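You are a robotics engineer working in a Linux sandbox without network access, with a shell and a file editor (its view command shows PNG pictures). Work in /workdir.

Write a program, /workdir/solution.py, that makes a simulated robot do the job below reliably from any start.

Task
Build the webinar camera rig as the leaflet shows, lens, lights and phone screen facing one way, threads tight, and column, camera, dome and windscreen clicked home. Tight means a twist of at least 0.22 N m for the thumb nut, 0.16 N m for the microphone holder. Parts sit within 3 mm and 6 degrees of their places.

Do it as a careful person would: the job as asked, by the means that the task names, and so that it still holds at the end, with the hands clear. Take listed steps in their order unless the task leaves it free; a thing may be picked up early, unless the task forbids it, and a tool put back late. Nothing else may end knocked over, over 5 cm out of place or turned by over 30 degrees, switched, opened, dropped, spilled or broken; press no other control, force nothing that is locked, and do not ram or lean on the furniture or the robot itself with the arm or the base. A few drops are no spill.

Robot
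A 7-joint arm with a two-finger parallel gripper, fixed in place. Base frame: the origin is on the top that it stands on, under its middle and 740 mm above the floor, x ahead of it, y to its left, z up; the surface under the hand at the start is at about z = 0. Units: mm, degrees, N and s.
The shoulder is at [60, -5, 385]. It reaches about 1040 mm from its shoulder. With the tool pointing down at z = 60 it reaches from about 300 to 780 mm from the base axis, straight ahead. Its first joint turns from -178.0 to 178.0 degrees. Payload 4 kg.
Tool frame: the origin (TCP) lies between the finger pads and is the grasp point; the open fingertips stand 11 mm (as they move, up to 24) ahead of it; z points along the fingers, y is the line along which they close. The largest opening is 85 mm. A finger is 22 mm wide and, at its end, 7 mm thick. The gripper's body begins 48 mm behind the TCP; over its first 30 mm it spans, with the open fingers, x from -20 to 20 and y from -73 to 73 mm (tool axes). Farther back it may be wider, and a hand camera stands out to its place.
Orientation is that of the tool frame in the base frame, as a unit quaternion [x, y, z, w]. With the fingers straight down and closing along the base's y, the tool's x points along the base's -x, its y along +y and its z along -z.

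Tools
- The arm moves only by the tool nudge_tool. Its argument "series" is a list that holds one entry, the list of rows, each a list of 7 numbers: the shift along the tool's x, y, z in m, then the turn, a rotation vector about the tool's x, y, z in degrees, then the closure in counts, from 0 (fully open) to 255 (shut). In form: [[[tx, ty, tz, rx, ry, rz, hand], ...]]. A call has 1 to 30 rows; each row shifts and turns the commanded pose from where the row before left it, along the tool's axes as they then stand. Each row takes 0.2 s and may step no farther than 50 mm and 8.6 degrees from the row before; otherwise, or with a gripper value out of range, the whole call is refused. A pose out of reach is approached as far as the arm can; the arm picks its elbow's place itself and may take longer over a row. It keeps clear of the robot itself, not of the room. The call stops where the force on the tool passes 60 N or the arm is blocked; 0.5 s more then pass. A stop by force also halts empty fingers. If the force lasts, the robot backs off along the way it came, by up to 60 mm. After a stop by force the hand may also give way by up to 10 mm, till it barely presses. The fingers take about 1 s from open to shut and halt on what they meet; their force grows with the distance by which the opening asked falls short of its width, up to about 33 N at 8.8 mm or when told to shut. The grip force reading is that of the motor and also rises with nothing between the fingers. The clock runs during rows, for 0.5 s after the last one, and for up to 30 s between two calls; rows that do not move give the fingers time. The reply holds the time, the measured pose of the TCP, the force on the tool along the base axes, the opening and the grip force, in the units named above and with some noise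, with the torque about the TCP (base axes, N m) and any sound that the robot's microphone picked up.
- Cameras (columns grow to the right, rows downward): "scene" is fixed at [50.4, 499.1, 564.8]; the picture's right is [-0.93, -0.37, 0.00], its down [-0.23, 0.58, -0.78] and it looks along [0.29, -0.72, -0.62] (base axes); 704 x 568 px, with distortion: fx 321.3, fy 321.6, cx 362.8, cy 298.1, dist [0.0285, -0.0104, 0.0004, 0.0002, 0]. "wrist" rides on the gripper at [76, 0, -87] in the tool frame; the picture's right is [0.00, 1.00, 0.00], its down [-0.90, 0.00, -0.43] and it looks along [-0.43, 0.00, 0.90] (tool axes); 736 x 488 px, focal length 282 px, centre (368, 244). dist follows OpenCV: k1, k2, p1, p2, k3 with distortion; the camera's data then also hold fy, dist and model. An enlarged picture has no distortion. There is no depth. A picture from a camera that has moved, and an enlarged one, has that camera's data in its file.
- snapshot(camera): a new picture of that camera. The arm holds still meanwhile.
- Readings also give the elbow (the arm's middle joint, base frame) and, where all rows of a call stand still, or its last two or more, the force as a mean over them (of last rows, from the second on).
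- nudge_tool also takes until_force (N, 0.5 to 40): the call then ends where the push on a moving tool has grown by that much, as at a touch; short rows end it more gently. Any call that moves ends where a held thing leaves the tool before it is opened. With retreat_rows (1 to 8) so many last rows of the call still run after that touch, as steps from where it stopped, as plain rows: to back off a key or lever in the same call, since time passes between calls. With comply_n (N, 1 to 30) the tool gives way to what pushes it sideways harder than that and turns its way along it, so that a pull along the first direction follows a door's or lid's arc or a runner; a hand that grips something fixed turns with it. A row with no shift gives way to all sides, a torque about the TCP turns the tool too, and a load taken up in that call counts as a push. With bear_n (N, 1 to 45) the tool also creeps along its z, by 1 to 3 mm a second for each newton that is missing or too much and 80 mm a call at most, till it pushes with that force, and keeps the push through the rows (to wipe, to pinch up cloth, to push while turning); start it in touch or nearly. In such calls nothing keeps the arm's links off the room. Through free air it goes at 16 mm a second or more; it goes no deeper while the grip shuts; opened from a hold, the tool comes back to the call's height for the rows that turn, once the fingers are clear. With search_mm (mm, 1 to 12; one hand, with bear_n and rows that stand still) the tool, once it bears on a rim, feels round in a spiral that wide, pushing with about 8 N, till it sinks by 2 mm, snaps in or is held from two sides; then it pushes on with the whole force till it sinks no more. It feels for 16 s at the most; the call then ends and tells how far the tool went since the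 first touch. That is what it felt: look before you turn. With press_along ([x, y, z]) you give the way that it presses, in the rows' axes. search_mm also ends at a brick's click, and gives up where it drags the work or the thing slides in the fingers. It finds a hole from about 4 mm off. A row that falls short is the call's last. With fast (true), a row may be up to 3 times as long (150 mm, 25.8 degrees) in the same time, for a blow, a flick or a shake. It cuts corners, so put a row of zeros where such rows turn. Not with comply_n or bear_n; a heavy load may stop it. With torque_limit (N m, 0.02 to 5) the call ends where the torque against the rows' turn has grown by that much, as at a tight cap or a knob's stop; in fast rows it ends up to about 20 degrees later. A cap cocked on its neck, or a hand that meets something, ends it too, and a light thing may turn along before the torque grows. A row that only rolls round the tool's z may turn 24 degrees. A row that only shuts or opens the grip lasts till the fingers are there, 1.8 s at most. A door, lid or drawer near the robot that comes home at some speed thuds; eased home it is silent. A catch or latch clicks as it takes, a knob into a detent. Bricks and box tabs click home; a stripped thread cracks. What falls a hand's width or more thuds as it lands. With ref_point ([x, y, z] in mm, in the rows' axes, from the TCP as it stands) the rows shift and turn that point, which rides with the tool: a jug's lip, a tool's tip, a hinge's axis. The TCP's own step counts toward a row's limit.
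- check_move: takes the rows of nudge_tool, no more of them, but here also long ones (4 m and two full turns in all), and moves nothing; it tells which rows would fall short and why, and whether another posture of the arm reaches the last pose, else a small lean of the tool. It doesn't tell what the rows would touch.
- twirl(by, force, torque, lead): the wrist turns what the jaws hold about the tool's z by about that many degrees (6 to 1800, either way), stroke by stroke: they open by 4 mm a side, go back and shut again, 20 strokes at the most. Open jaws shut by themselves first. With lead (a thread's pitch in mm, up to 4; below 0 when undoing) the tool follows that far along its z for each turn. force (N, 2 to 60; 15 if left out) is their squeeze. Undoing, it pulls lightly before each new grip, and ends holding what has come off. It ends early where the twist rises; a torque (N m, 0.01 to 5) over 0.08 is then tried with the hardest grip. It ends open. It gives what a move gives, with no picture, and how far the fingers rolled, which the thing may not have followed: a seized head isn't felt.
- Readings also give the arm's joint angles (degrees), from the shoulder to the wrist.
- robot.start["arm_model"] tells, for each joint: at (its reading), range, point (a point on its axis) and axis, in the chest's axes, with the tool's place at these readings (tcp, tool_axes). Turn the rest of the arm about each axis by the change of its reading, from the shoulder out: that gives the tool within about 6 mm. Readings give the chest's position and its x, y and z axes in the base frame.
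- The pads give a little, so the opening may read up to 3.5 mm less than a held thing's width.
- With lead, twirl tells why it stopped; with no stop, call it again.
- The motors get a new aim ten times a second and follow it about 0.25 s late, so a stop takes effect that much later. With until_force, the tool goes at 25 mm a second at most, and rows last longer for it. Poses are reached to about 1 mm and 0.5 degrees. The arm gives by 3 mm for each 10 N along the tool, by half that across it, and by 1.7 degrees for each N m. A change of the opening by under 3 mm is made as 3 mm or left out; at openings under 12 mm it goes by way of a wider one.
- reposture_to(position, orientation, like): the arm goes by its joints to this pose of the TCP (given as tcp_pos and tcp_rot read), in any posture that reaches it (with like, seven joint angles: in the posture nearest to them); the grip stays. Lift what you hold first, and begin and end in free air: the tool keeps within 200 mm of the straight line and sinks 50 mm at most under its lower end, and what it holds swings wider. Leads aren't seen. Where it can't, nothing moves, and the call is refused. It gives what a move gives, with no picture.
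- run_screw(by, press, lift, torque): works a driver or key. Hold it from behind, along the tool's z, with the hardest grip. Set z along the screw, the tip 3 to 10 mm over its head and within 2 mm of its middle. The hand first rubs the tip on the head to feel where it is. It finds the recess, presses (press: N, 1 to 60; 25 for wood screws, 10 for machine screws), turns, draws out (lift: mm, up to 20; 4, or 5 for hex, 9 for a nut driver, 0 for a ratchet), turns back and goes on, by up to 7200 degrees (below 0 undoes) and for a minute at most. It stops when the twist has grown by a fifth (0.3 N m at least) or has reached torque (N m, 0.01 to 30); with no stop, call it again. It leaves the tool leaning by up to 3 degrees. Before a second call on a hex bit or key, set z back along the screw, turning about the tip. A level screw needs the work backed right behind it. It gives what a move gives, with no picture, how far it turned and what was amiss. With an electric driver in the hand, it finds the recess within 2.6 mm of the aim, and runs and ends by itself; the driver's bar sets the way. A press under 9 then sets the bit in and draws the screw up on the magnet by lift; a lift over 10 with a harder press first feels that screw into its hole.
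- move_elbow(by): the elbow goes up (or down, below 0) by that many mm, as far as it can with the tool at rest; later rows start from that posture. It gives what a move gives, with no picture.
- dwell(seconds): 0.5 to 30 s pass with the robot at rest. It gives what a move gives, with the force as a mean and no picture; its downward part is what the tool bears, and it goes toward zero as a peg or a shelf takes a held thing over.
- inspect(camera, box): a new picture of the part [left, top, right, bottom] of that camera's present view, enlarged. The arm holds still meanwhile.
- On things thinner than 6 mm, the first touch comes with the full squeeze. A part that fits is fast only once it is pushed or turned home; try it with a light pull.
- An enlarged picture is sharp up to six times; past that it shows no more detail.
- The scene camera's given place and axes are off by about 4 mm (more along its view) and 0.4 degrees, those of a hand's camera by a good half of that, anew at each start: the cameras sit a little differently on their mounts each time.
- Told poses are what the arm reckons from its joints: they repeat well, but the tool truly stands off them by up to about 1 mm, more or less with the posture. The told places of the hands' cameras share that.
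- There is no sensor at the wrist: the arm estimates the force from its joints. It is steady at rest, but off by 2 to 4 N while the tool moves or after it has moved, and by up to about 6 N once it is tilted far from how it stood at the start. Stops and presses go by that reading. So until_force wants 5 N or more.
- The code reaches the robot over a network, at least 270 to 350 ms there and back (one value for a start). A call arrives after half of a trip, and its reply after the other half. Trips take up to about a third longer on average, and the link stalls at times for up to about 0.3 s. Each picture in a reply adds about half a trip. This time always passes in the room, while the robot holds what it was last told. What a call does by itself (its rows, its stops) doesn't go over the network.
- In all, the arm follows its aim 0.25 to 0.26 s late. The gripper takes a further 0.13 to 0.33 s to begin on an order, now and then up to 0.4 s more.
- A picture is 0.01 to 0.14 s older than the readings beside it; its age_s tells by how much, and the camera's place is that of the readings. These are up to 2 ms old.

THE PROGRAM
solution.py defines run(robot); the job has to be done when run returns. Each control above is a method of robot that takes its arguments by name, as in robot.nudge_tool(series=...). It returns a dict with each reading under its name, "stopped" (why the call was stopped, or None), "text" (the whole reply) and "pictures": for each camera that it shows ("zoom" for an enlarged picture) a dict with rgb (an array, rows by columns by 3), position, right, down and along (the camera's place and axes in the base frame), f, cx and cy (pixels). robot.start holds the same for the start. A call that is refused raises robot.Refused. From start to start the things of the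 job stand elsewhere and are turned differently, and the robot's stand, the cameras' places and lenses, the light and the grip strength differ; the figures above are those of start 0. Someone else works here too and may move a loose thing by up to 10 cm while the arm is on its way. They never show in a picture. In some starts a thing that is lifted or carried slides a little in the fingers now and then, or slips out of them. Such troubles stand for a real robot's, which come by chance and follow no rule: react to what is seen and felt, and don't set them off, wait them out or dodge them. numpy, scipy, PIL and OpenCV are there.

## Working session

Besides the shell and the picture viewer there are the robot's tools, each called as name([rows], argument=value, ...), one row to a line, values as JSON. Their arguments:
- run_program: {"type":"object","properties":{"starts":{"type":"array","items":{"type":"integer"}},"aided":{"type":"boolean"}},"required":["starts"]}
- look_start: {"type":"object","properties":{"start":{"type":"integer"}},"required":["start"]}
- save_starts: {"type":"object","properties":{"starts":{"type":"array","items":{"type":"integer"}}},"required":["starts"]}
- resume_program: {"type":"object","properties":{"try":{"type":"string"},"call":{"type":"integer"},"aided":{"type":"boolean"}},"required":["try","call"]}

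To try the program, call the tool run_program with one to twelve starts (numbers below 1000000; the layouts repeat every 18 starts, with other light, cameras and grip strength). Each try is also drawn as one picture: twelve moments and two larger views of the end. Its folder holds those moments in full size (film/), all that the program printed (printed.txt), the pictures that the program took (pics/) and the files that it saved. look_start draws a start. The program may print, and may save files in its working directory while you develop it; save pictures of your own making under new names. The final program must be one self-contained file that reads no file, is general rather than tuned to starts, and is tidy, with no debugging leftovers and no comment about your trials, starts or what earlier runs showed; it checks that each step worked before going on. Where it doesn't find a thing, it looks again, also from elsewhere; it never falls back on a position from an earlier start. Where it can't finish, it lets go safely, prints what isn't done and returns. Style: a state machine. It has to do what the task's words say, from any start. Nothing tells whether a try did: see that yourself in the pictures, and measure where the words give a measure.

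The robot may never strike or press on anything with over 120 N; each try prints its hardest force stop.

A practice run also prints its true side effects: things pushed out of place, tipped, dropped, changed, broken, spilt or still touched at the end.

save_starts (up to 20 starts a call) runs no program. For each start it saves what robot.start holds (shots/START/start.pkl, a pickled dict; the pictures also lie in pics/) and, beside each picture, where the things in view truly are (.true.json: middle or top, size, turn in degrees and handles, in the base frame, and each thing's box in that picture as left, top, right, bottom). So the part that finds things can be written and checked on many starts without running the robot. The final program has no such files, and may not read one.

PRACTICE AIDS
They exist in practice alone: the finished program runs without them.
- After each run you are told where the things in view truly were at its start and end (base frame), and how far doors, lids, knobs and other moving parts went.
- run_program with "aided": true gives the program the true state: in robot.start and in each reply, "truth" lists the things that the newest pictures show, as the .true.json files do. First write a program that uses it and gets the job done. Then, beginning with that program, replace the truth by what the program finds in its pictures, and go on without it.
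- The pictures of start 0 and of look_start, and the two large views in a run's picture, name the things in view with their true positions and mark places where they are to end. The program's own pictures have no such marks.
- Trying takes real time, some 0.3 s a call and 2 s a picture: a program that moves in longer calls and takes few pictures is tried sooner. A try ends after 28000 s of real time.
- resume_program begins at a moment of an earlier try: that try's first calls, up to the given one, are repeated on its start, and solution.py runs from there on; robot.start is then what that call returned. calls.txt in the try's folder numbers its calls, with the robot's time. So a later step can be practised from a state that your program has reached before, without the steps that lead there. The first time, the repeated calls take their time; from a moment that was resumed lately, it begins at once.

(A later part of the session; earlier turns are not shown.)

run_program(starts=[2,14,0,7])

```text
start 2: the program ran to its end; ended at 605 s after 240 calls; force stops 0; side effects: none; picture: runs/014_start2/film.png
truly, at the start (base frame, mm): crossbar middle [290.0, 457.0, 29.0], turned 180.0 degrees; thick washer middle [480.0, 460.0, 19.0], turned 180.0 degrees; video light middle [80.0, 375.0, 46.0], turned 180.0 degrees; diffuser middle [80.0, 465.0, 41.0], turned 180.0 degrees; video light middle [-116.0, 451.0, 20.0], turned -3.0 degrees; diffuser middle [-30.0, 465.0, 41.0], turned 180.0 degrees; pencil microphone middle [627.0, 448.0, 52.0], turned -73.0 degrees; phone cradle middle [73.0, 292.0, 25.0], turned 135.0 degrees; pink phone middle [-30.0, 260.0, 75.0], turned 180.0 degrees; square column middle [493.0, 217.0, 23.0], turned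 -174.0 degrees; thumb nut middle [678.0, 417.0, 17.0], turned 22.0 degrees; small camera middle [535.0, 395.0, 36.0], turned -88.0 degrees; signal dome middle [465.0, 170.0, 9.0], turned -1.0 degrees; microphone holder middle [572.0, 194.0, 28.0], turned -93.0 degrees; foam windscreen middle [731.0, 520.0, 18.0], turned 89.0 degrees; rig base middle [290.0, 300.0, 26.0], turned 180.0 degrees
truly, at the end (base frame, mm): crossbar middle [290.0, 285.0, 149.0], turned 179.0 degrees; thick washer middle [318.0, 185.0, 11.0], turned -64.0 degrees; video light middle [80.0, 375.0, 46.0], turned 180.0 degrees; diffuser middle [80.0, 465.0, 41.0], turned 180.0 degrees; video light middle [-116.0, 451.0, 19.0], turned -2.0 degrees; diffuser middle [-30.0, 465.0, 41.0], turned 180.0 degrees; pencil microphone middle [627.0, 448.0, 52.0], turned -73.0 degrees; phone cradle middle [73.0, 292.0, 25.0], turned 135.0 degrees; pink phone middle [-30.0, 260.0, 75.0], turned 180.0 degrees; square column middle [290.0, 255.0, 90.0], turned 90.0 degrees; thumb nut middle [678.0, 417.0, 17.0], turned 22.0 degrees; small camera middle [535.0, 395.0, 36.0], turned -88.0 degrees; signal dome middle [465.0, 170.0, 9.0], turned -1.0 degrees; microphone holder middle [375.0, 340.0, 44.0], turned 144.0 degrees; foam windscreen middle [731.0, 520.0, 18.0], turned 89.0 degrees; rig leaflet middle [361.0, 11.0, 133.0], turned -177.0 degrees
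crossbar: the part sits 2.6 mm high
washer: the part has slipped out
washer: there is no way to take the part
washer: no clear way to the part
washer: no clear way to the part
washer: no clear way to the part
washer: no clear way to the part
washer: there is no way to take the part
washer: there is no way to take the part
washer: there is no way to take the part
Not done: washer, thumb nut, camera, dome, left light, right light, left diffuser, right diffuser, cradle, microphone, phone, windscreen

start 14: the program ran to its end; ended at 870 s after 398 calls; force stops 0; side effects: none; picture: runs/014_start14/film.png
truly, at the start (base frame, mm): crossbar middle [340.0, 457.0, 29.0], turned 180.0 degrees; thick washer middle [530.0, 460.0, 19.0], turned 180.0 degrees; video light middle [103.0, 391.0, 33.0], turned 155.0 degrees; diffuser middle [130.0, 465.0, 41.0], turned 180.0 degrees; video light middle [-27.0, 318.0, 20.0], turned 34.0 degrees; diffuser middle [20.0, 465.0, 41.0], turned 180.0 degrees; pencil microphone middle [683.0, 235.0, 52.0], turned -18.0 degrees; phone cradle middle [130.0, 260.0, 25.0], turned 180.0 degrees; pink phone middle [20.0, 260.0, 75.0], turned 180.0 degrees; square column middle [649.0, 376.0, 23.0], turned -8.0 degrees; thumb nut middle [587.0, 264.0, 17.0], turned 149.0 degrees; small camera middle [688.0, 492.0, 36.0], turned 103.0 degrees; signal dome middle [745.0, 427.0, 17.0], turned -149.0 degrees; microphone holder middle [600.0, 189.0, 28.0], turned 16.0 degrees; foam windscreen middle [768.0, 262.0, 24.0], turned -21.0 degrees; rig leaflet middle [381.0, 36.0, 133.0], turned -175.0 degrees
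truly, at the end (base frame, mm): crossbar middle [338.0, 285.0, 149.0], turned -177.0 degrees; thick washer middle [322.0, 254.0, 153.0], turned -101.0 degrees; video light middle [102.0, 392.0, 32.0], turned 156.0 degrees; diffuser middle [130.0, 465.0, 41.0], turned 180.0 degrees; video light middle [-27.0, 318.0, 20.0], turned 34.0 degrees; diffuser middle [20.0, 465.0, 41.0], turned 180.0 degrees; pencil microphone middle [683.0, 235.0, 52.0], turned -18.0 degrees; phone cradle middle [130.0, 260.0, 25.0], turned 180.0 degrees; pink phone middle [20.0, 260.0, 75.0], turned 180.0 degrees; square column middle [340.0, 255.0, 90.0], turned 0.0 degrees; thumb nut middle [587.0, 264.0, 17.0], turned 149.0 degrees; small camera middle [687.0, 492.0, 36.0], turned 103.0 degrees; signal dome middle [744.0, 427.0, 17.0], turned -149.0 degrees; microphone holder middle [425.0, 340.0, 44.0], turned 155.0 degrees; foam windscreen middle [769.0, 262.0, 24.0], turned -21.0 degrees; rig leaflet middle [381.0, 36.0, 133.0], turned -175.0 degrees
crossbar: the part has slipped out
crossbar: the part isn't on its seat
crossbar: the part sits 3.3 mm high
washer: the part has slipped out
washer: the part sits 2.6 mm high
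washer: the part has slipped out
washer: the part isn't to be seen
washer: the part isn't to be seen
washer: there is no way to take the part
washer: the part isn't to be seen
washer: the arm fell short on its way (stopped in row 17: the arm was blocked (forearm on something outside); the commanded pose is now the measured one)
washer: the part has moved
washer: the part isn't to be seen
washer: the part isn't to be seen
Not done: washer, thumb nut, camera, dome, left light, right light, left diffuser, right diffuser, cradle, microphone, phone, windscreen

start 0: the program ran to its end; ended at 731 s after 332 calls; force stops 0; side effects: none; picture: runs/014_start0/film.png
truly, at the start (base frame, mm): crossbar middle [564.0, 82.0, 29.0], turned 135.0 degrees; thick washer middle [700.0, -50.0, 19.0], turned 135.0 degrees; video light middle [396.0, 141.0, 28.0], turned -115.0 degrees; diffuser middle [421.0, 237.0, 41.0], turned 135.0 degrees; video light middle [331.0, 233.0, 20.0], turned -128.0 degrees; diffuser middle [343.0, 315.0, 41.0], turned 135.0 degrees; pencil microphone middle [769.0, -177.0, 52.0], turned -178.0 degrees; phone cradle middle [276.0, 92.0, 25.0], turned 135.0 degrees; pink phone middle [198.0, 170.0, 75.0], turned 135.0 degrees; square column middle [722.0, -275.0, 23.0], turned -131.0 degrees; thumb nut middle [544.0, -232.0, 17.0], turned 139.0 degrees; small camera middle [643.0, -357.0, 36.0], turned 124.0 degrees; signal dome middle [607.0, -249.0, 17.0], turned -82.0 degrees; microphone holder middle [653.0, -166.0, 28.0], turned 106.0 degrees; foam windscreen middle [798.0, -214.0, 29.0], turned -140.0 degrees; rig leaflet middle [278.0, -250.0, 133.0], turned 137.0 degrees
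truly, at the end (base frame, mm): crossbar middle [450.0, 83.0, 57.0], turned 154.0 degrees; thick washer middle [436.0, 80.0, 80.0], turned -37.0 degrees; video light middle [395.0, 144.0, 28.0], turned -119.0 degrees; diffuser middle [421.0, 237.0, 41.0], turned 135.0 degrees; video light middle [331.0, 233.0, 20.0], turned -128.0 degrees; diffuser middle [343.0, 315.0, 41.0], turned 135.0 degrees; pencil microphone middle [769.0, -177.0, 52.0], turned -178.0 degrees; phone cradle middle [276.0, 92.0, 25.0], turned 135.0 degrees; pink phone middle [198.0, 170.0, 75.0], turned 135.0 degrees; square column middle [414.0, 17.0, 67.0], turned -24.0 degrees; thumb nut middle [440.0, 92.0, 82.0], turned -46.0 degrees; small camera middle [643.0, -357.0, 36.0], turned 125.0 degrees; signal dome middle [608.0, -251.0, 17.0], turned -82.0 degrees; microphone holder middle [532.0, -66.0, 44.0], turned -109.0 degrees; foam windscreen middle [798.0, -214.0, 29.0], turned -140.0 degrees; rig base middle [445.0, -30.0, 26.0], turned 132.0 degrees
crossbar: the part sits 2.8 mm high
thumb nut: the part sits 1.2 mm aside, 9.4 mm high and 0.3 degrees askew
thumb nut: the part sits 1.0 mm aside, 9.0 mm high and 0.1 degrees askew
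thumb nut: the part sits 1.4 mm aside, 9.7 mm high and 0.3 degrees askew
thumb nut: the part sits 1.0 mm aside, 10.0 mm high and 1.0 degrees askew
thumb nut: the arm fell short on its way (None)
thumb nut: the arm fell short on its way (None)
Not done: thumb nut, camera, dome, left light, right light, left diffuser, right diffuser, cradle, microphone, phone, windscreen

start 7: the program ran to its end; ended at 801 s after 282 calls; force stops 0; side effects: none; picture: runs/014_start7/film.png
truly, at the start (base frame, mm): crossbar middle [578.0, -139.0, 29.0], turned 45.0 degrees; thick washer middle [445.0, -276.0, 19.0], turned 45.0 degrees; video light middle [806.0, 220.0, 19.0], turned -134.0 degrees; diffuser middle [732.0, 3.0, 41.0], turned 45.0 degrees; video light middle [753.0, 116.0, 33.0], turned -45.0 degrees; diffuser middle [810.0, 81.0, 41.0], turned 45.0 degrees; pencil microphone middle [242.0, -242.0, 52.0], turned 43.0 degrees; phone cradle middle [588.0, 124.0, 25.0], turned 61.0 degrees; pink phone middle [665.0, 226.0, 75.0], turned 45.0 degrees; square column middle [352.0, -149.0, 23.0], turned 130.0 degrees; thumb nut middle [259.0, -339.0, 17.0], turned -179.0 degrees; small camera middle [198.0, -142.0, 36.0], turned -15.0 degrees; signal dome middle [331.0, -405.0, 17.0], turned 49.0 degrees; microphone holder middle [268.0, -88.0, 28.0], turned -162.0 degrees; foam windscreen middle [386.0, -252.0, 29.0], turned 147.0 degrees; rig leaflet middle [314.0, 198.0, 133.0], turned 36.0 degrees
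truly, at the end (base frame, mm): crossbar middle [526.0, 159.0, 29.0], turned -4.0 degrees; thick washer middle [579.0, 129.0, 11.0], turned 78.0 degrees; video light middle [807.0, 221.0, 18.0], turned -133.0 degrees; diffuser middle [732.0, 3.0, 41.0], turned 45.0 degrees; video light middle [754.0, 115.0, 33.0], turned -45.0 degrees; diffuser middle [810.0, 81.0, 41.0], turned 45.0 degrees; pencil microphone middle [242.0, -242.0, 52.0], turned 43.0 degrees; phone cradle middle [613.0, 109.0, 20.0], turned 61.0 degrees; pink phone middle [665.0, 226.0, 75.0], turned 45.0 degrees; square column middle [498.0, 44.0, 39.0], turned -99.0 degrees; small camera middle [198.0, -142.0, 36.0], turned -15.0 degrees; signal dome middle [331.0, -405.0, 17.0], turned 49.0 degrees; microphone holder middle [432.0, -116.0, 44.0], turned -156.0 degrees; foam windscreen middle [386.0, -252.0, 29.0], turned 147.0 degrees; rig base middle [461.0, -27.0, 26.0], turned 47.0 degrees; rig parts board middle [499.0, -60.0, 15.0], turned 45.0 degrees
thumb nut: the part sits 0.9 mm aside, 9.8 mm high and 0.7 degrees askew
thumb nut: the part sits 0.7 mm aside, 10.0 mm high and 0.7 degrees askew
thumb nut: the arm fell short on its way (None)
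thumb nut: the part isn't to be seen
thumb nut: the part has moved
thumb nut: there is no way to take the part
thumb nut: there is no way to take the part
thumb nut: there is no way to take the part
thumb nut: there is no way to take the part
thumb nut: there is no way to take the part
Not done: thumb nut, camera, dome, left light, right light, left diffuser, right diffuser, cradle, microphone, phone, windscreen
```

```bash
cd /workdir; cut -c1-230 runs/014_start0/o.txt | sed -n '1,62p'; echo; cut -c1-230 runs/014_start2/o.txt | sed -n '/== column/,/no way/p'
```

```text
found [('cros', 1.47), ('phon', 0.92), ('diff', 0.83), ('diff', 0.78), ('wash', 1.46), ('hold', 1.19), ('nut', 0.88), ('wind', 0.95), ('dome', 0.98), ('crad', 1.34), ('came', 0.67), ('ligh', 1.37), ('ligh', 0.97), ('colu', 0.85), 
== microphone holder call 29 t 45.50 cpu 42 real 133 MB 417
  examine holder 1.16 [-239.    1.   28.] tilt 0 [0.  0.3 0.4][ 0.1 -0.1  0. ] [1, 2]
  plan final 1.01 tilt 0>0 w 33.4 slack 7.0 at [ 0.   0.  30.5]  cpu 45
  confirm True 1.08 [-0.3 -0.1  0.2][0.  0.4 1.7] 3
  held 0.86 op 33.70  4
  held 0.85 op 33.70  5
  aligned: seat moved [0. 0. 0.] off [ 0.9  0.3 14.1][-0.1 -0.   0. ]
   #49 nudge_[7] t=114 z=58.6 F=[-0.3, 2.2, 0.1] row 7: TOUCH 
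  inserted [0.  0.5 4.7][-0.1 -0.   0. ] 
  seat True 0.88 [-0.3  0.   4.9][-0.2  0.1  1.7] [6, 7]
   #64 twirl t=194 z=65.3 F=[-1.4, 1.4, -0.2]  fingers rolled: 810.0 | strokes: 6
   #65 twirl t=234 z=65.2 F=[-0.5, 1.3, -1.1] the twist at the wrist rose to the torque asked for fingers rolled: 254.0 | strokes: 4
  seat True 0.88 [0.  0.2 0.9][-0.  -0.3 -0.9] [8, 9]
== column call 72 t 239.90 cpu 46 real 400 MB 417
  examine column 0.85 [-365.   26.   24.] tilt 87 [-0.5 -0.4  1.8][-0.2  0.3  0.1] [10, 11]
  plan rest 1.90 tilt 3>4 w 20.0 slack 7.0 at [13.6  0.  84.5] [-358.8   94.6   18.3] cpu 51
  confirm True 0.78 [ 0.3  1.  -1.4][-0.   0.1  0. ] 12
  held 0.85 op 20.10 [-0.   0.  -1.1][-0.1  0.6  0.2] 13
  held 0.84 op 20.10  14
   #88 nudge_[5] t=270 z=36.3 F=[-1.9, 0.4, 0.6] row 8: TOUCH 
  examine column 0.92 [-305.   40.   24.] tilt 86 [ 0.8 -0.1 -1.5][ 0.4 -0.3  0.1] [15, 16]
  plan final 3.62 tilt 26>60 w 20.0 slack 7.0 at [14.8  0.  94.3]  cpu 52
  confirm True 0.84 [ 0.   0.4 -0.5][ 0.9 -1.8 -0. ] 17
  held 0.88 op 20.10 [-0.  -0.1 -0.9][-0.7  0.5  0.1] 18
  held 0.86 op 20.10  19
  aligned: seat moved [-0.4 -0.1 -0. ] off [-0.6 -0.4 33.2][-0.1  0.3 -0. ]
   #109 nudge_[7] t=305 z=111.3 F=[-1.9, 2.2, -4.3] row 14: TOUCH 
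   #110 nudge_[32, 4] t=322 z=110.6 F=[-8.5, 9.3, 1.2]  went: [1.8, -1.2, -0.6]
  inserted [ 0.3 -0.2  4.2][1. 1. 1.] 
  seat True 0.72 [ 0.5 -0.5 -0.9][-0.5 -0.6  0.3] [20, 21]
   #122 nudge_[9] t=340 z=190.9 F=[-0.5, 1.5, 1.0] row 1: TOUCH 
   #123 nudge_[36] t=345 z=189.7 F=[-8.0, 0.3, 34.9]  heard: snap
  seat True 0.70 [ 0.2 -1.1  2. ][-0.6  0.2 -0.4] [22, 23]
== crossbar call 129 t 350.20 cpu 54 real 544 MB 417
  plan final 8.58 tilt 0>0 w 40.0 slack 7.0 at [  0.  -27.8  29.1]  cpu 55
  confirm True 1.71 [0.1 0.1 0.9][-0.2  0.1 -0.2] 24
  held 0.89 op 40.00  25
  held 0.90 op 40.00  26
  aligned: seat moved [ 0.   0.2 -0.1] off [ 0.4  0.2 34.2][-0.  -0.1 -0.2]
   #144 nudge_[7] t=376 z=169.6 F=[-2.0, 1.3, -1.9] row 15: TOUCH 
   #145 nudge_[9, 4] t=394 z=168.9 F=[0.8, 1.3, 4.2]  went: [-0.7, -0.1, -0.4]
  inserted [-0.6 -0.3  2. ][ 0.1 -0.1 -0.1] 
  seat True 0.88 [-0.7 -0.5  2.8][ 0.4 -0.1 -0.2] [27, 28]
!! crossbar: the part sits 2.8 mm high
  plan final 7.99 tilt 30>30 w 40.0 slack 7.0 at [  0.  -37.5  20.2]  cpu 56
  confirm True 1.23 [ 0.1  0.  -0.5][-0.2  0.1 -0. ] 29
  held 0.84 op 40.00  30
  held 0.87 op 40.00  31
  held 0.87 op 40.00  32
  held 0.87 op 40.00  33
  aligned: seat moved [0.4 0.1 0.5] off [-0.  -0.  33.8][-0.1  0.2 -0. ]
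   #178 nudge_[7] t=436 z=161.3 F=[-3.0, 1.8, 0.7] row 15: TOUCH 
  inserted [-0.2 -0.3  2.2][-0.2 -0.4 -0.1] 
  seat True 0.86 [-0.2 -0.7  1.3][ 0.3 -0.3 -0. ] [34, 35]
== washer call 185 t 442.20 cpu 58 real 645 MB 417
  plan final 12.58 tilt 0>0 w 28.0 slack 7.0 at [ 0.  0. 25.]  cpu 65
  confirm True 1.66 [-0.1  0.2  1.3][-0.   0.1  0. ] 36
  held 0.79 op 26.90  37
  held 0.74 op 26.90  38
  held 0.80 op 26.90  39
  aligned: seat moved [ 0.1 -0.   0.3] off [ 0.4 -0.6 23.6][-0.1 -0.1  0.2]

== column call 76 t 238.10 cpu 46 real 385 MB 434
  examine column 1.01 [-206.  128.   24.] tilt 86 [-0.4 -0.7  0.5][-0.1 -0.1  0.1] [11, 12]
  plan rest 4.59 tilt 4>4 w 20.0 slack 7.0 at [-13.6   0.  107.1] [-368.   -13.4   18. ] cpu 49
  confirm True 0.89 [ 0.2  0.1 -0.1][ 0.2 -0.2 -0. ] 13
  held 0.65 op 20.00  14
  held 0.65 op 20.00  15
   #94 nudge_[5] t=270 z=40.5 F=[-1.8, -0.4, 1.0] row 8: TOUCH 
  examine column 0.93 [-367.   63.   24.] tilt 87 [-0.2  1.1 -0.8][ 0.3  3.  -0.4] [16, 17]
  plan final 2.93 tilt 42>45 w 20.0 slack 7.0 at [-14.1   0.   87.1]  cpu 50
  confirm True 0.78 [ 0.4 -1.  -0.9][-1.5 -1.3  0.1] 18
  held 0.87 op 20.00 [-0.3 -0.1 -0.8][-0.   0.9  0.2] 19
  held 0.87 op 20.00  20
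  aligned: seat moved [-0.3  0.2 -0.2] off [ 1.2 -0.6 32.9][-0.3 -0.3 -0.4]
   #115 nudge_[7] t=305 z=131.8 F=[-2.6, 0.2, 0.2] row 4: TOUCH 
   #116 nudge_[32, 4] t=325 z=104.6 F=[-2.8, -0.5, 9.3]  went: [-0.8, 0.2, -0.4]
  inserted [0.7 0.2 4.3][-0.6 -0.1  1.2] 
  seat True 0.69 [-0.   0.3  4. ][-0.  -0.   0.2] [21, 22]
   #129 nudge_[36] t=346 z=189.4 F=[-6.5, -4.9, 35.1]  heard: snap
  seat True 0.69 [-0.1  0.8  2.2][ 0.2  0.  -0.5] [23, 24]
== crossbar call 135 t 350.70 cpu 52 real 527 MB 434
  plan final 8.67 tilt 0>0 w 40.0 slack 7.0 at [  0.  -27.8  29.1]  cpu 53
  confirm True 1.48 [ 0.1 -0.6 -0.3][ 0.2 -0.1  0. ] 25
  held 0.84 op 40.00  26
  held 0.85 op 40.00  27
  held 0.85 op 40.00  28
  aligned: seat moved [0. 0. 0.] off [-0.7  0.3 34.8][-0.4  0.2 -0.3]
   #155 nudge_[7] t=381 z=170.3 F=[-1.3, 0.5, -0.6] row 16: TOUCH 
  inserted [-0.  -0.7  2.1][-0.1 -0.2  0.3] 
  seat True 0.89 [-0.1 -0.4  2.6][-0.  -0.1  0.3] [29, 30]
!! crossbar: the part sits 2.6 mm high
  plan final 7.98 tilt 30>30 w 40.0 slack 7.0 at [  0.  -37.5  20.2]  cpu 54
  confirm True 1.22 [-0.1 -0.1 -0.2][-0.3  0.1 -0. ] 31
  held 0.88 op 40.00  32
  held 0.89 op 40.00  33
  held 0.89 op 40.00  34
  aligned: seat moved [ 0.3 -0.9  0.8] off [ 0.  -0.5 33.4][0.1 0.1 0. ]
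   #182 nudge_[7] t=416 z=160.7 F=[-2.8, 1.3, 1.7] row 15: TOUCH 
  inserted [-0.  -0.2  1.6][-0.3 -0.1  0. ] 
  seat True 0.84 [-0.4 -0.2  1.2][-0.2 -0.1 -0. ] [35, 36]
== washer call 189 t 422.30 cpu 55 real 595 MB 434
  plan final 12.56 tilt 0>0 w 28.0 slack 7.0 at [ 0.  0. 25.]  cpu 64
  confirm True 1.64 [ 0.  -0.7  0.7][-0.   0.3 -0. ] 37
  held 0.76 op 28.00  38
  held 0.79 op 28.00  39
   #203 nudge_[] t=453 z=199.6 F=[-1.6, -0.7, 0.5] row 1: the held thing left the tool heard: thud
trace error align ValueError('matmul: Input operand 1 does not have enough dimensions (has 0, gufunc core with signature (n?,k),(k,m?)->(n?,m?) requires 1)')
!! washer: the part has slipped out
  look_for washer 1.60 [-28. 160.  11.] tilt 1
  examine washer 1.55 [-28. 160.  11.] tilt 1 [-0.3 -0.4 -0.5][ 0.5 -0.4 48.5] [40, 41]
!! washer: there is no way to take the part
```

```bash
cd /workdir; cut -c1-200 runs/014_start0/o.txt | sed -n '63,$p' | grep -v "held 0.[789][0-9] op [0-9.]*  [0-9]*$" | head -42; echo; cut -c1-200 runs/014_start14/o.txt | sed -n '/== column/,$p' | grep -v "held 0.[789][0-9] op [0-9.]*  [0-9]*$" | head -80
```

```text
   #205 nudge_[7] t=482 z=176.3 F=[-1.6, -0.3, 0.2] row 11: TOUCH 
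  inserted [ 0.2 -0.1  2.2][-0.1 -0.1  0.2] 
  seat True 0.91 [-0.1 -0.6  1.8][0.3 0.3 0.4] [40, 41]
== thumb nut call 212 t 488.40 cpu 66 real 690 MB 417
  examine nut 0.99 [-209.  124.   17.] tilt 0 [-0.1 -0.2 -0.4][-2.2 -0.4 73. ] [42, 43]
  plan final 2.60 tilt 0>0 w 33.4 slack 7.0 at [ 3.2  0.  28.5]  cpu 75
  confirm True 1.31 [0.2 0.3 0.4][ 0.2 -0.1  0.7] 44
  held 0.84 op 33.70 [-0.9 -0.   0.6][-0.2 -0.2 -0.1] 45
  aligned: seat moved [-0.1  0.4 -0.2] off [-1.1 -0.2 19.5][-0.2 -0.2  0.3]
   #231 nudge_[7] t=529 z=194.9 F=[-1.0, 2.0, 0.2] row 6: TOUCH 
   #232 nudge_[9, 4] t=538 z=191.3 F=[-1.5, 0.0, -0.2] row 8: SANK went: [-2.0, -0.2, -3.2]
  inserted [-1.8 -0.7  7.7][-0.4 -0.4 -0. ] 
  seat True 0.84 [-0.6 -1.   9.4][-0.1  0.3  3.5] [47, 48]
!! thumb nut: the part sits 1.2 mm aside, 9.4 mm high and 0.3 degrees askew
  plan final 2.39 tilt 1>0 w 33.4 slack 7.0 at [ 0.   0.  26.9]  cpu 83
  confirm True 0.74 [-0.1 -0.  -0.2][ 0.2  0.3 -1.6] 49
  held 0.84 op 34.00 [-1.2 -0.   1.2][-0.5 -0.4  0. ] 50
  aligned: seat moved [-2.3 -0.7 -0.1] off [ 0.  -0.2 18.2][ 0.2 -0.3 -0. ]
   #259 nudge_[7] t=578 z=193.4 F=[0.4, 0.9, 1.1] row 6: TOUCH 
   #260 nudge_[9, 4] t=588 z=189.8 F=[-2.2, 2.2, 1.2] row 8: SANK went: [-0.5, -2.4, -3.2]
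  inserted [-0.7 -1.6  7.8][0.7 0.1 0.2] 
  seat True 0.87 [-0.9 -0.5  9. ][ 0.1 -0.  -0.7] [53, 54]
!! thumb nut: the part sits 1.0 mm aside, 9.0 mm high and 0.1 degrees askew
  plan final 2.42 tilt 0>0 w 33.4 slack 7.0 at [ 0.   0.  26.9]  cpu 90
  confirm True 1.22 [ 0.  -0.  -0.1][-0.2  0.  -0.3] 55
  held 0.79 op 34.00 [-0.8 -0.   0.8][-0.  -0.9  0. ] 56
  aligned: seat moved [-2.2  0.5 -0.2] off [-0.9  0.5 18.3][0.3 0.1 0.5]
   #285 nudge_[7] t=623 z=192.8 F=[-1.5, 1.3, 0.3] row 6: TOUCH 
   #286 nudge_[9, 4] t=633 z=189.4 F=[-0.7, 1.9, 0.3] row 8: SANK went: [0.4, -2.5, -3.3]
  inserted [-0.4 -1.6  8.1][0.6 0.5 0. ] 
  seat True 0.84 [-0.8 -1.1  9.7][-0.2  0.2  1.4] [59, 60]
!! thumb nut: the part sits 1.4 mm aside, 9.7 mm high and 0.3 degrees askew
  plan final 2.44 tilt 0>0 w 33.4 slack 7.0 at [ 0.   0.  26.9]  cpu 98
  confirm True 1.14 [-0.   0.1  0.3][-0.3  0.4 -0.7] 61
  held 0.83 op 34.00 [-1.5 -0.   1.4][ 0.8 -1.2 -0. ] 62
  aligned: seat moved [-1.8  0.4  0.2] off [ 0.4  0.2 18.8][ 0.1 -0.4 -0.1]
   #308 nudge_[7] t=669 z=190.6 F=[-1.1, 0.5, 1.0] row 6: TOUCH 
   #309 nudge_[9, 4] t=686 z=189.1 F=[3.7, 1.3, 9.0]  went: [-0.9, 0.2, -1.4]
  inserted [-0.4  0.2  6.9][-0.4 -1.3 -0.1] 
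  seat True 0.86 [-0.6 -0.8 10. ][0.2 0.9 1.3] [64, 65]
!! thumb nut: the part sits 1.0 mm aside, 10.0 mm high and 1.0 degrees askew
  plan final 2.44 tilt 1>0 w 33.4 slack 7.0 at [ 0.   0.  26.9]  cpu 106

== column call 72 t 241.50 cpu 46 real 403 MB 435
  examine column 0.91 [-306.  -32.   22.] tilt 87 [ 0.6 -0.  -1.4][178.  -24.3 -10.5] [10, 11]
  plan final 3.75 tilt 42>45 w 20.0 slack 7.0 at [14.1  0.  80. ]  cpu 47
  confirm True 0.75 [-0.4 -0.1  0.8][1.5 0.8 0.1] 12
  held 0.84 op 20.00 [-0.3 -0.2 -1.2][-0.3 -0.   0.1] 13
  held 0.81 op 20.00 [-0.   0.1  2.1][0.4 0.3 0.1] 14
  held 0.81 op 20.00 [-0.4  0.2  0.6][-0.4  0.6 -0.5] 15
  aligned: seat moved [-0.  -0.2 -0.6] off [ 0.1  0.3 33.1][ 0.  -0.1  0. ]
   #96 nudge_[7] t=280 z=98.9 F=[1.5, -0.4, 2.2] row 14: TOUCH 
   #97 nudge_[32, 4] t=298 z=98.5 F=[2.7, -0.5, 5.7]  went: [0.6, -0.5, -0.2]
  inserted [0.4 0.  4.1][0.2 0.5 0.4] 
  seat True 0.71 [-0.2 -0.6  3.8][-0.   0.4 -0.1] [16, 17]
   #110 nudge_[36] t=319 z=189.3 F=[-4.9, -8.4, 36.2]  heard: snap
  seat True 0.72 [ 1.3 -0.1  2.2][ 0.  -0.4  0. ] [18, 19]
== crossbar call 116 t 323.90 cpu 49 real 521 MB 435
  plan final 8.57 tilt 0>0 w 40.0 slack 7.0 at [  0.  -27.8  29.1]  cpu 50
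  confirm True 1.60 [ 0.3 -0.2  0. ][-0.3 -0.1  0. ] 20
  held 0.89 op 40.00 [ 0.1 -0.1  0.7][ 0.6 -3.7  0. ] 22
  aligned: seat moved [-0.6  0.7 -0.4] off [-0.2 -0.3 34. ][-0.2  0.1 -0.2]
   #135 nudge_[7] t=355 z=170.7 F=[-0.1, -2.5, -1.3] row 15: TOUCH 
   #136 nudge_[9, 4] t=356 z=173.4 F=[0.6, -0.8, -1.0] row 3: the held thing left the tool went: [1.4, 1.2, 0.2]
trace error insert ValueError('matmul: Input operand 1 does not have enough dimensions (has 0, gufunc core with signature (n?,k),(k,m?)->(n?,m?) requires 1)')
!! crossbar: the part has slipped out
  look_for crossbar 1.27 [ -1.  61. 149.] tilt 0
  examine crossbar 1.55 [ -2.  61. 149.] tilt 0 [ 0.4 -0.   0.2][ 0.3 -0.2 -0. ] [24, 25]
  plan final 8.10 tilt 30>30 w 40.0 slack 7.0 at [  0.  -37.5  20.2]  cpu 56
  confirm True 1.14 [-0.5 -0.  -0.8][-0.5  0.1  0. ] 26
  held 0.84 op 40.00 [ 0.5 -0.1 -0.8][0.3 0.2 0.1] 28
  aligned: seat moved [ 0.1 -0.8 -0. ] off [ 0.1  0.1 33.9][0.2 0.2 0. ]
   #168 nudge_[7] t=405 z=160.4 F=[-0.3, -2.3, -0.1] row 15: TOUCH 
   #169 nudge_[9, 4] t=423 z=159.5 F=[10.7, -10.6, 6.4]  went: [-1.2, 1.2, -0.7]
  inserted [-0.7  0.7  3. ][-1.9 -0.4  0.4] 
  seat False 0.45 [-0.7  0.7  3. ][-1.9 -0.4  0.4] [30, 31, 32]
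!! crossbar: the part isn't on its seat
  examine crossbar 1.35 [  2.  60. 150.] tilt 0 [ 0.3 -0.3  0.4][2.  0.4 2.6] [33, 34]
  plan final 7.92 tilt 30>30 w 40.0 slack 7.0 at [  0.  -37.5  20.2]  cpu 59
  confirm True 1.18 [ 0.3  0.2 -1.1][-0.3  0.1 -0.1] 35
  aligned: seat moved [ 0.1 -0.1  0.1] off [ 0.3 -0.5 34.3][-0.1  0.3  0.3]
   #199 nudge_[7] t=466 z=160.2 F=[-0.6, -3.5, -1.3] row 15: TOUCH 
   #200 nudge_[9, 4] t=484 z=160.1 F=[7.0, 0.6, 2.8]  went: [-1.0, -0.6, -0.3]
  inserted [-0.6 -0.3  2.9][-0.8 -0.6 -0.2] 
  seat True 0.59 [-0.5 -0.   3.3][-1.3 -0.4  0.8] [38, 39]
!! crossbar: the part sits 3.3 mm high
  plan final 7.97 tilt 31>30 w 40.0 slack 7.0 at [  0.  -37.5  20.2]  cpu 60
  confirm True 1.19 [ 0.1  0.6 -1. ][1.1 0.4 0.4] 40
  held 0.79 op 40.00 [-0.8 -0.1 -0. ][0.3 0.2 0.4] 41
  aligned: seat moved [-0.1 -0.1 -0.1] off [ 0.1  0.2 33.4][-0.3 -0.2 -0.1]
   #222 nudge_[7] t=514 z=167.8 F=[-0.9, 0.1, -4.0] row 12: TOUCH 
   #223 nudge_[9, 4] t=532 z=159.3 F=[-0.1, -3.6, 8.7]  went: [-2.5, 0.9, -0.6]
  inserted [-0.3  0.3  3.2][-1.8 -0.2  3.2] 
  seat True 0.84 [-0.1  0.3  2.3][-0.1  0.   2.8] [43, 44]
== washer call 231 t 540.60 cpu 61 real 768 MB 435
  plan final 12.95 tilt 0>0 w 28.0 slack 7.0 at [ 1.5  0.  25. ]  cpu 68
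  confirm True 1.62 [ 0.7 -0.   0.7][ 0.1 -0.2 -0.2] 45
   #238 nudge_[] t=561 z=72.2 F=[-0.4, -0.7, -1.0] row 4: the held thing left the tool 
!! washer: the part has slipped out
  look_for washer 1.45 [-190. -115.   19.] tilt 0
  plan final 12.95 tilt 0>0 w 28.0 slack 7.0 at [ 1.5  0.  25. ]  cpu 76
  confirm True 1.60 [ 1.5 -0.4  0.5][ 0.  -0.3  0.2] 46
  held 0.75 op 28.10 [-1.   0.   0.1][-0.2 -0.3 -0.1] 47
  aligned: seat moved [-0.1 -0.3  0.5] off [-0.1  0.4 23.1][-0.5  0.3 -0. ]
   #264 nudge_[7] t=606 z=175.6 F=[-0.3, -0.4, 0.2] row 11: TOUCH 
   #265 nudge_[9, 4] t=624 z=175.1 F=[2.7, -1.4, 8.8]  went: [-1.4, 0.4, -0.5]
  inserted [-1.   1.3  2.2][ 0.2 -0.7 -0.6] 
  seat True 0.90 [-0.7  0.3  2.6][-0.2  0.1 -0.6] [49, 50]
!! washer: the part sits 2.6 mm high
  plan final 14.80 tilt 0>0 w 28.0 slack 7.0 at [-1.5  0.  25. ]  cpu 95
  confirm True 0.28 [-0.2  0.1 -0.2][-11.2   0.8   0.2] 51
  held 0.57 op 26.00 [ 2.1  0.1 -1.8][-1.2  2.3  0.1] 52
  held 0.82 op 26.00 [-2.3 -0.1  1. ][ 0.3  9.6 -0.2] 53
  held 0.50 op 26.00 [ 1.1 -0.   1. ][-1.2  1.6  0.2] 54
   #288 nudge_[] t=668 z=196.3 F=[-0.7, -1.6, 0.2] row 1: the held thing left the tool 
trace error align ValueError('matmul: Input operand 1 does not have enough dimensions (has 0, gufunc core with signature (n?,k),(k,m?)->(n?,m?) requires 1)')
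!! washer: the part has slipped out
  look_for washer 0.34 [ 17.  87. 158.] tilt 31
  examine washer 0.14 LOST  []
!! washer: the part isn't to be seen
  look_for washer 0.17 LOST
!! washer: the part isn't to be seen
found [('cros', 0.84), ('phon', 0.76), ('diff', 0.64), ('diff', 0.58), ('wash', 0.49), ('hold', 0.87), ('nut', 1.11), ('wind', 0.87), ('dome', 0.92), ('crad', 1.26), ('came', 0.7), ('ligh', 1.0), ('li
```

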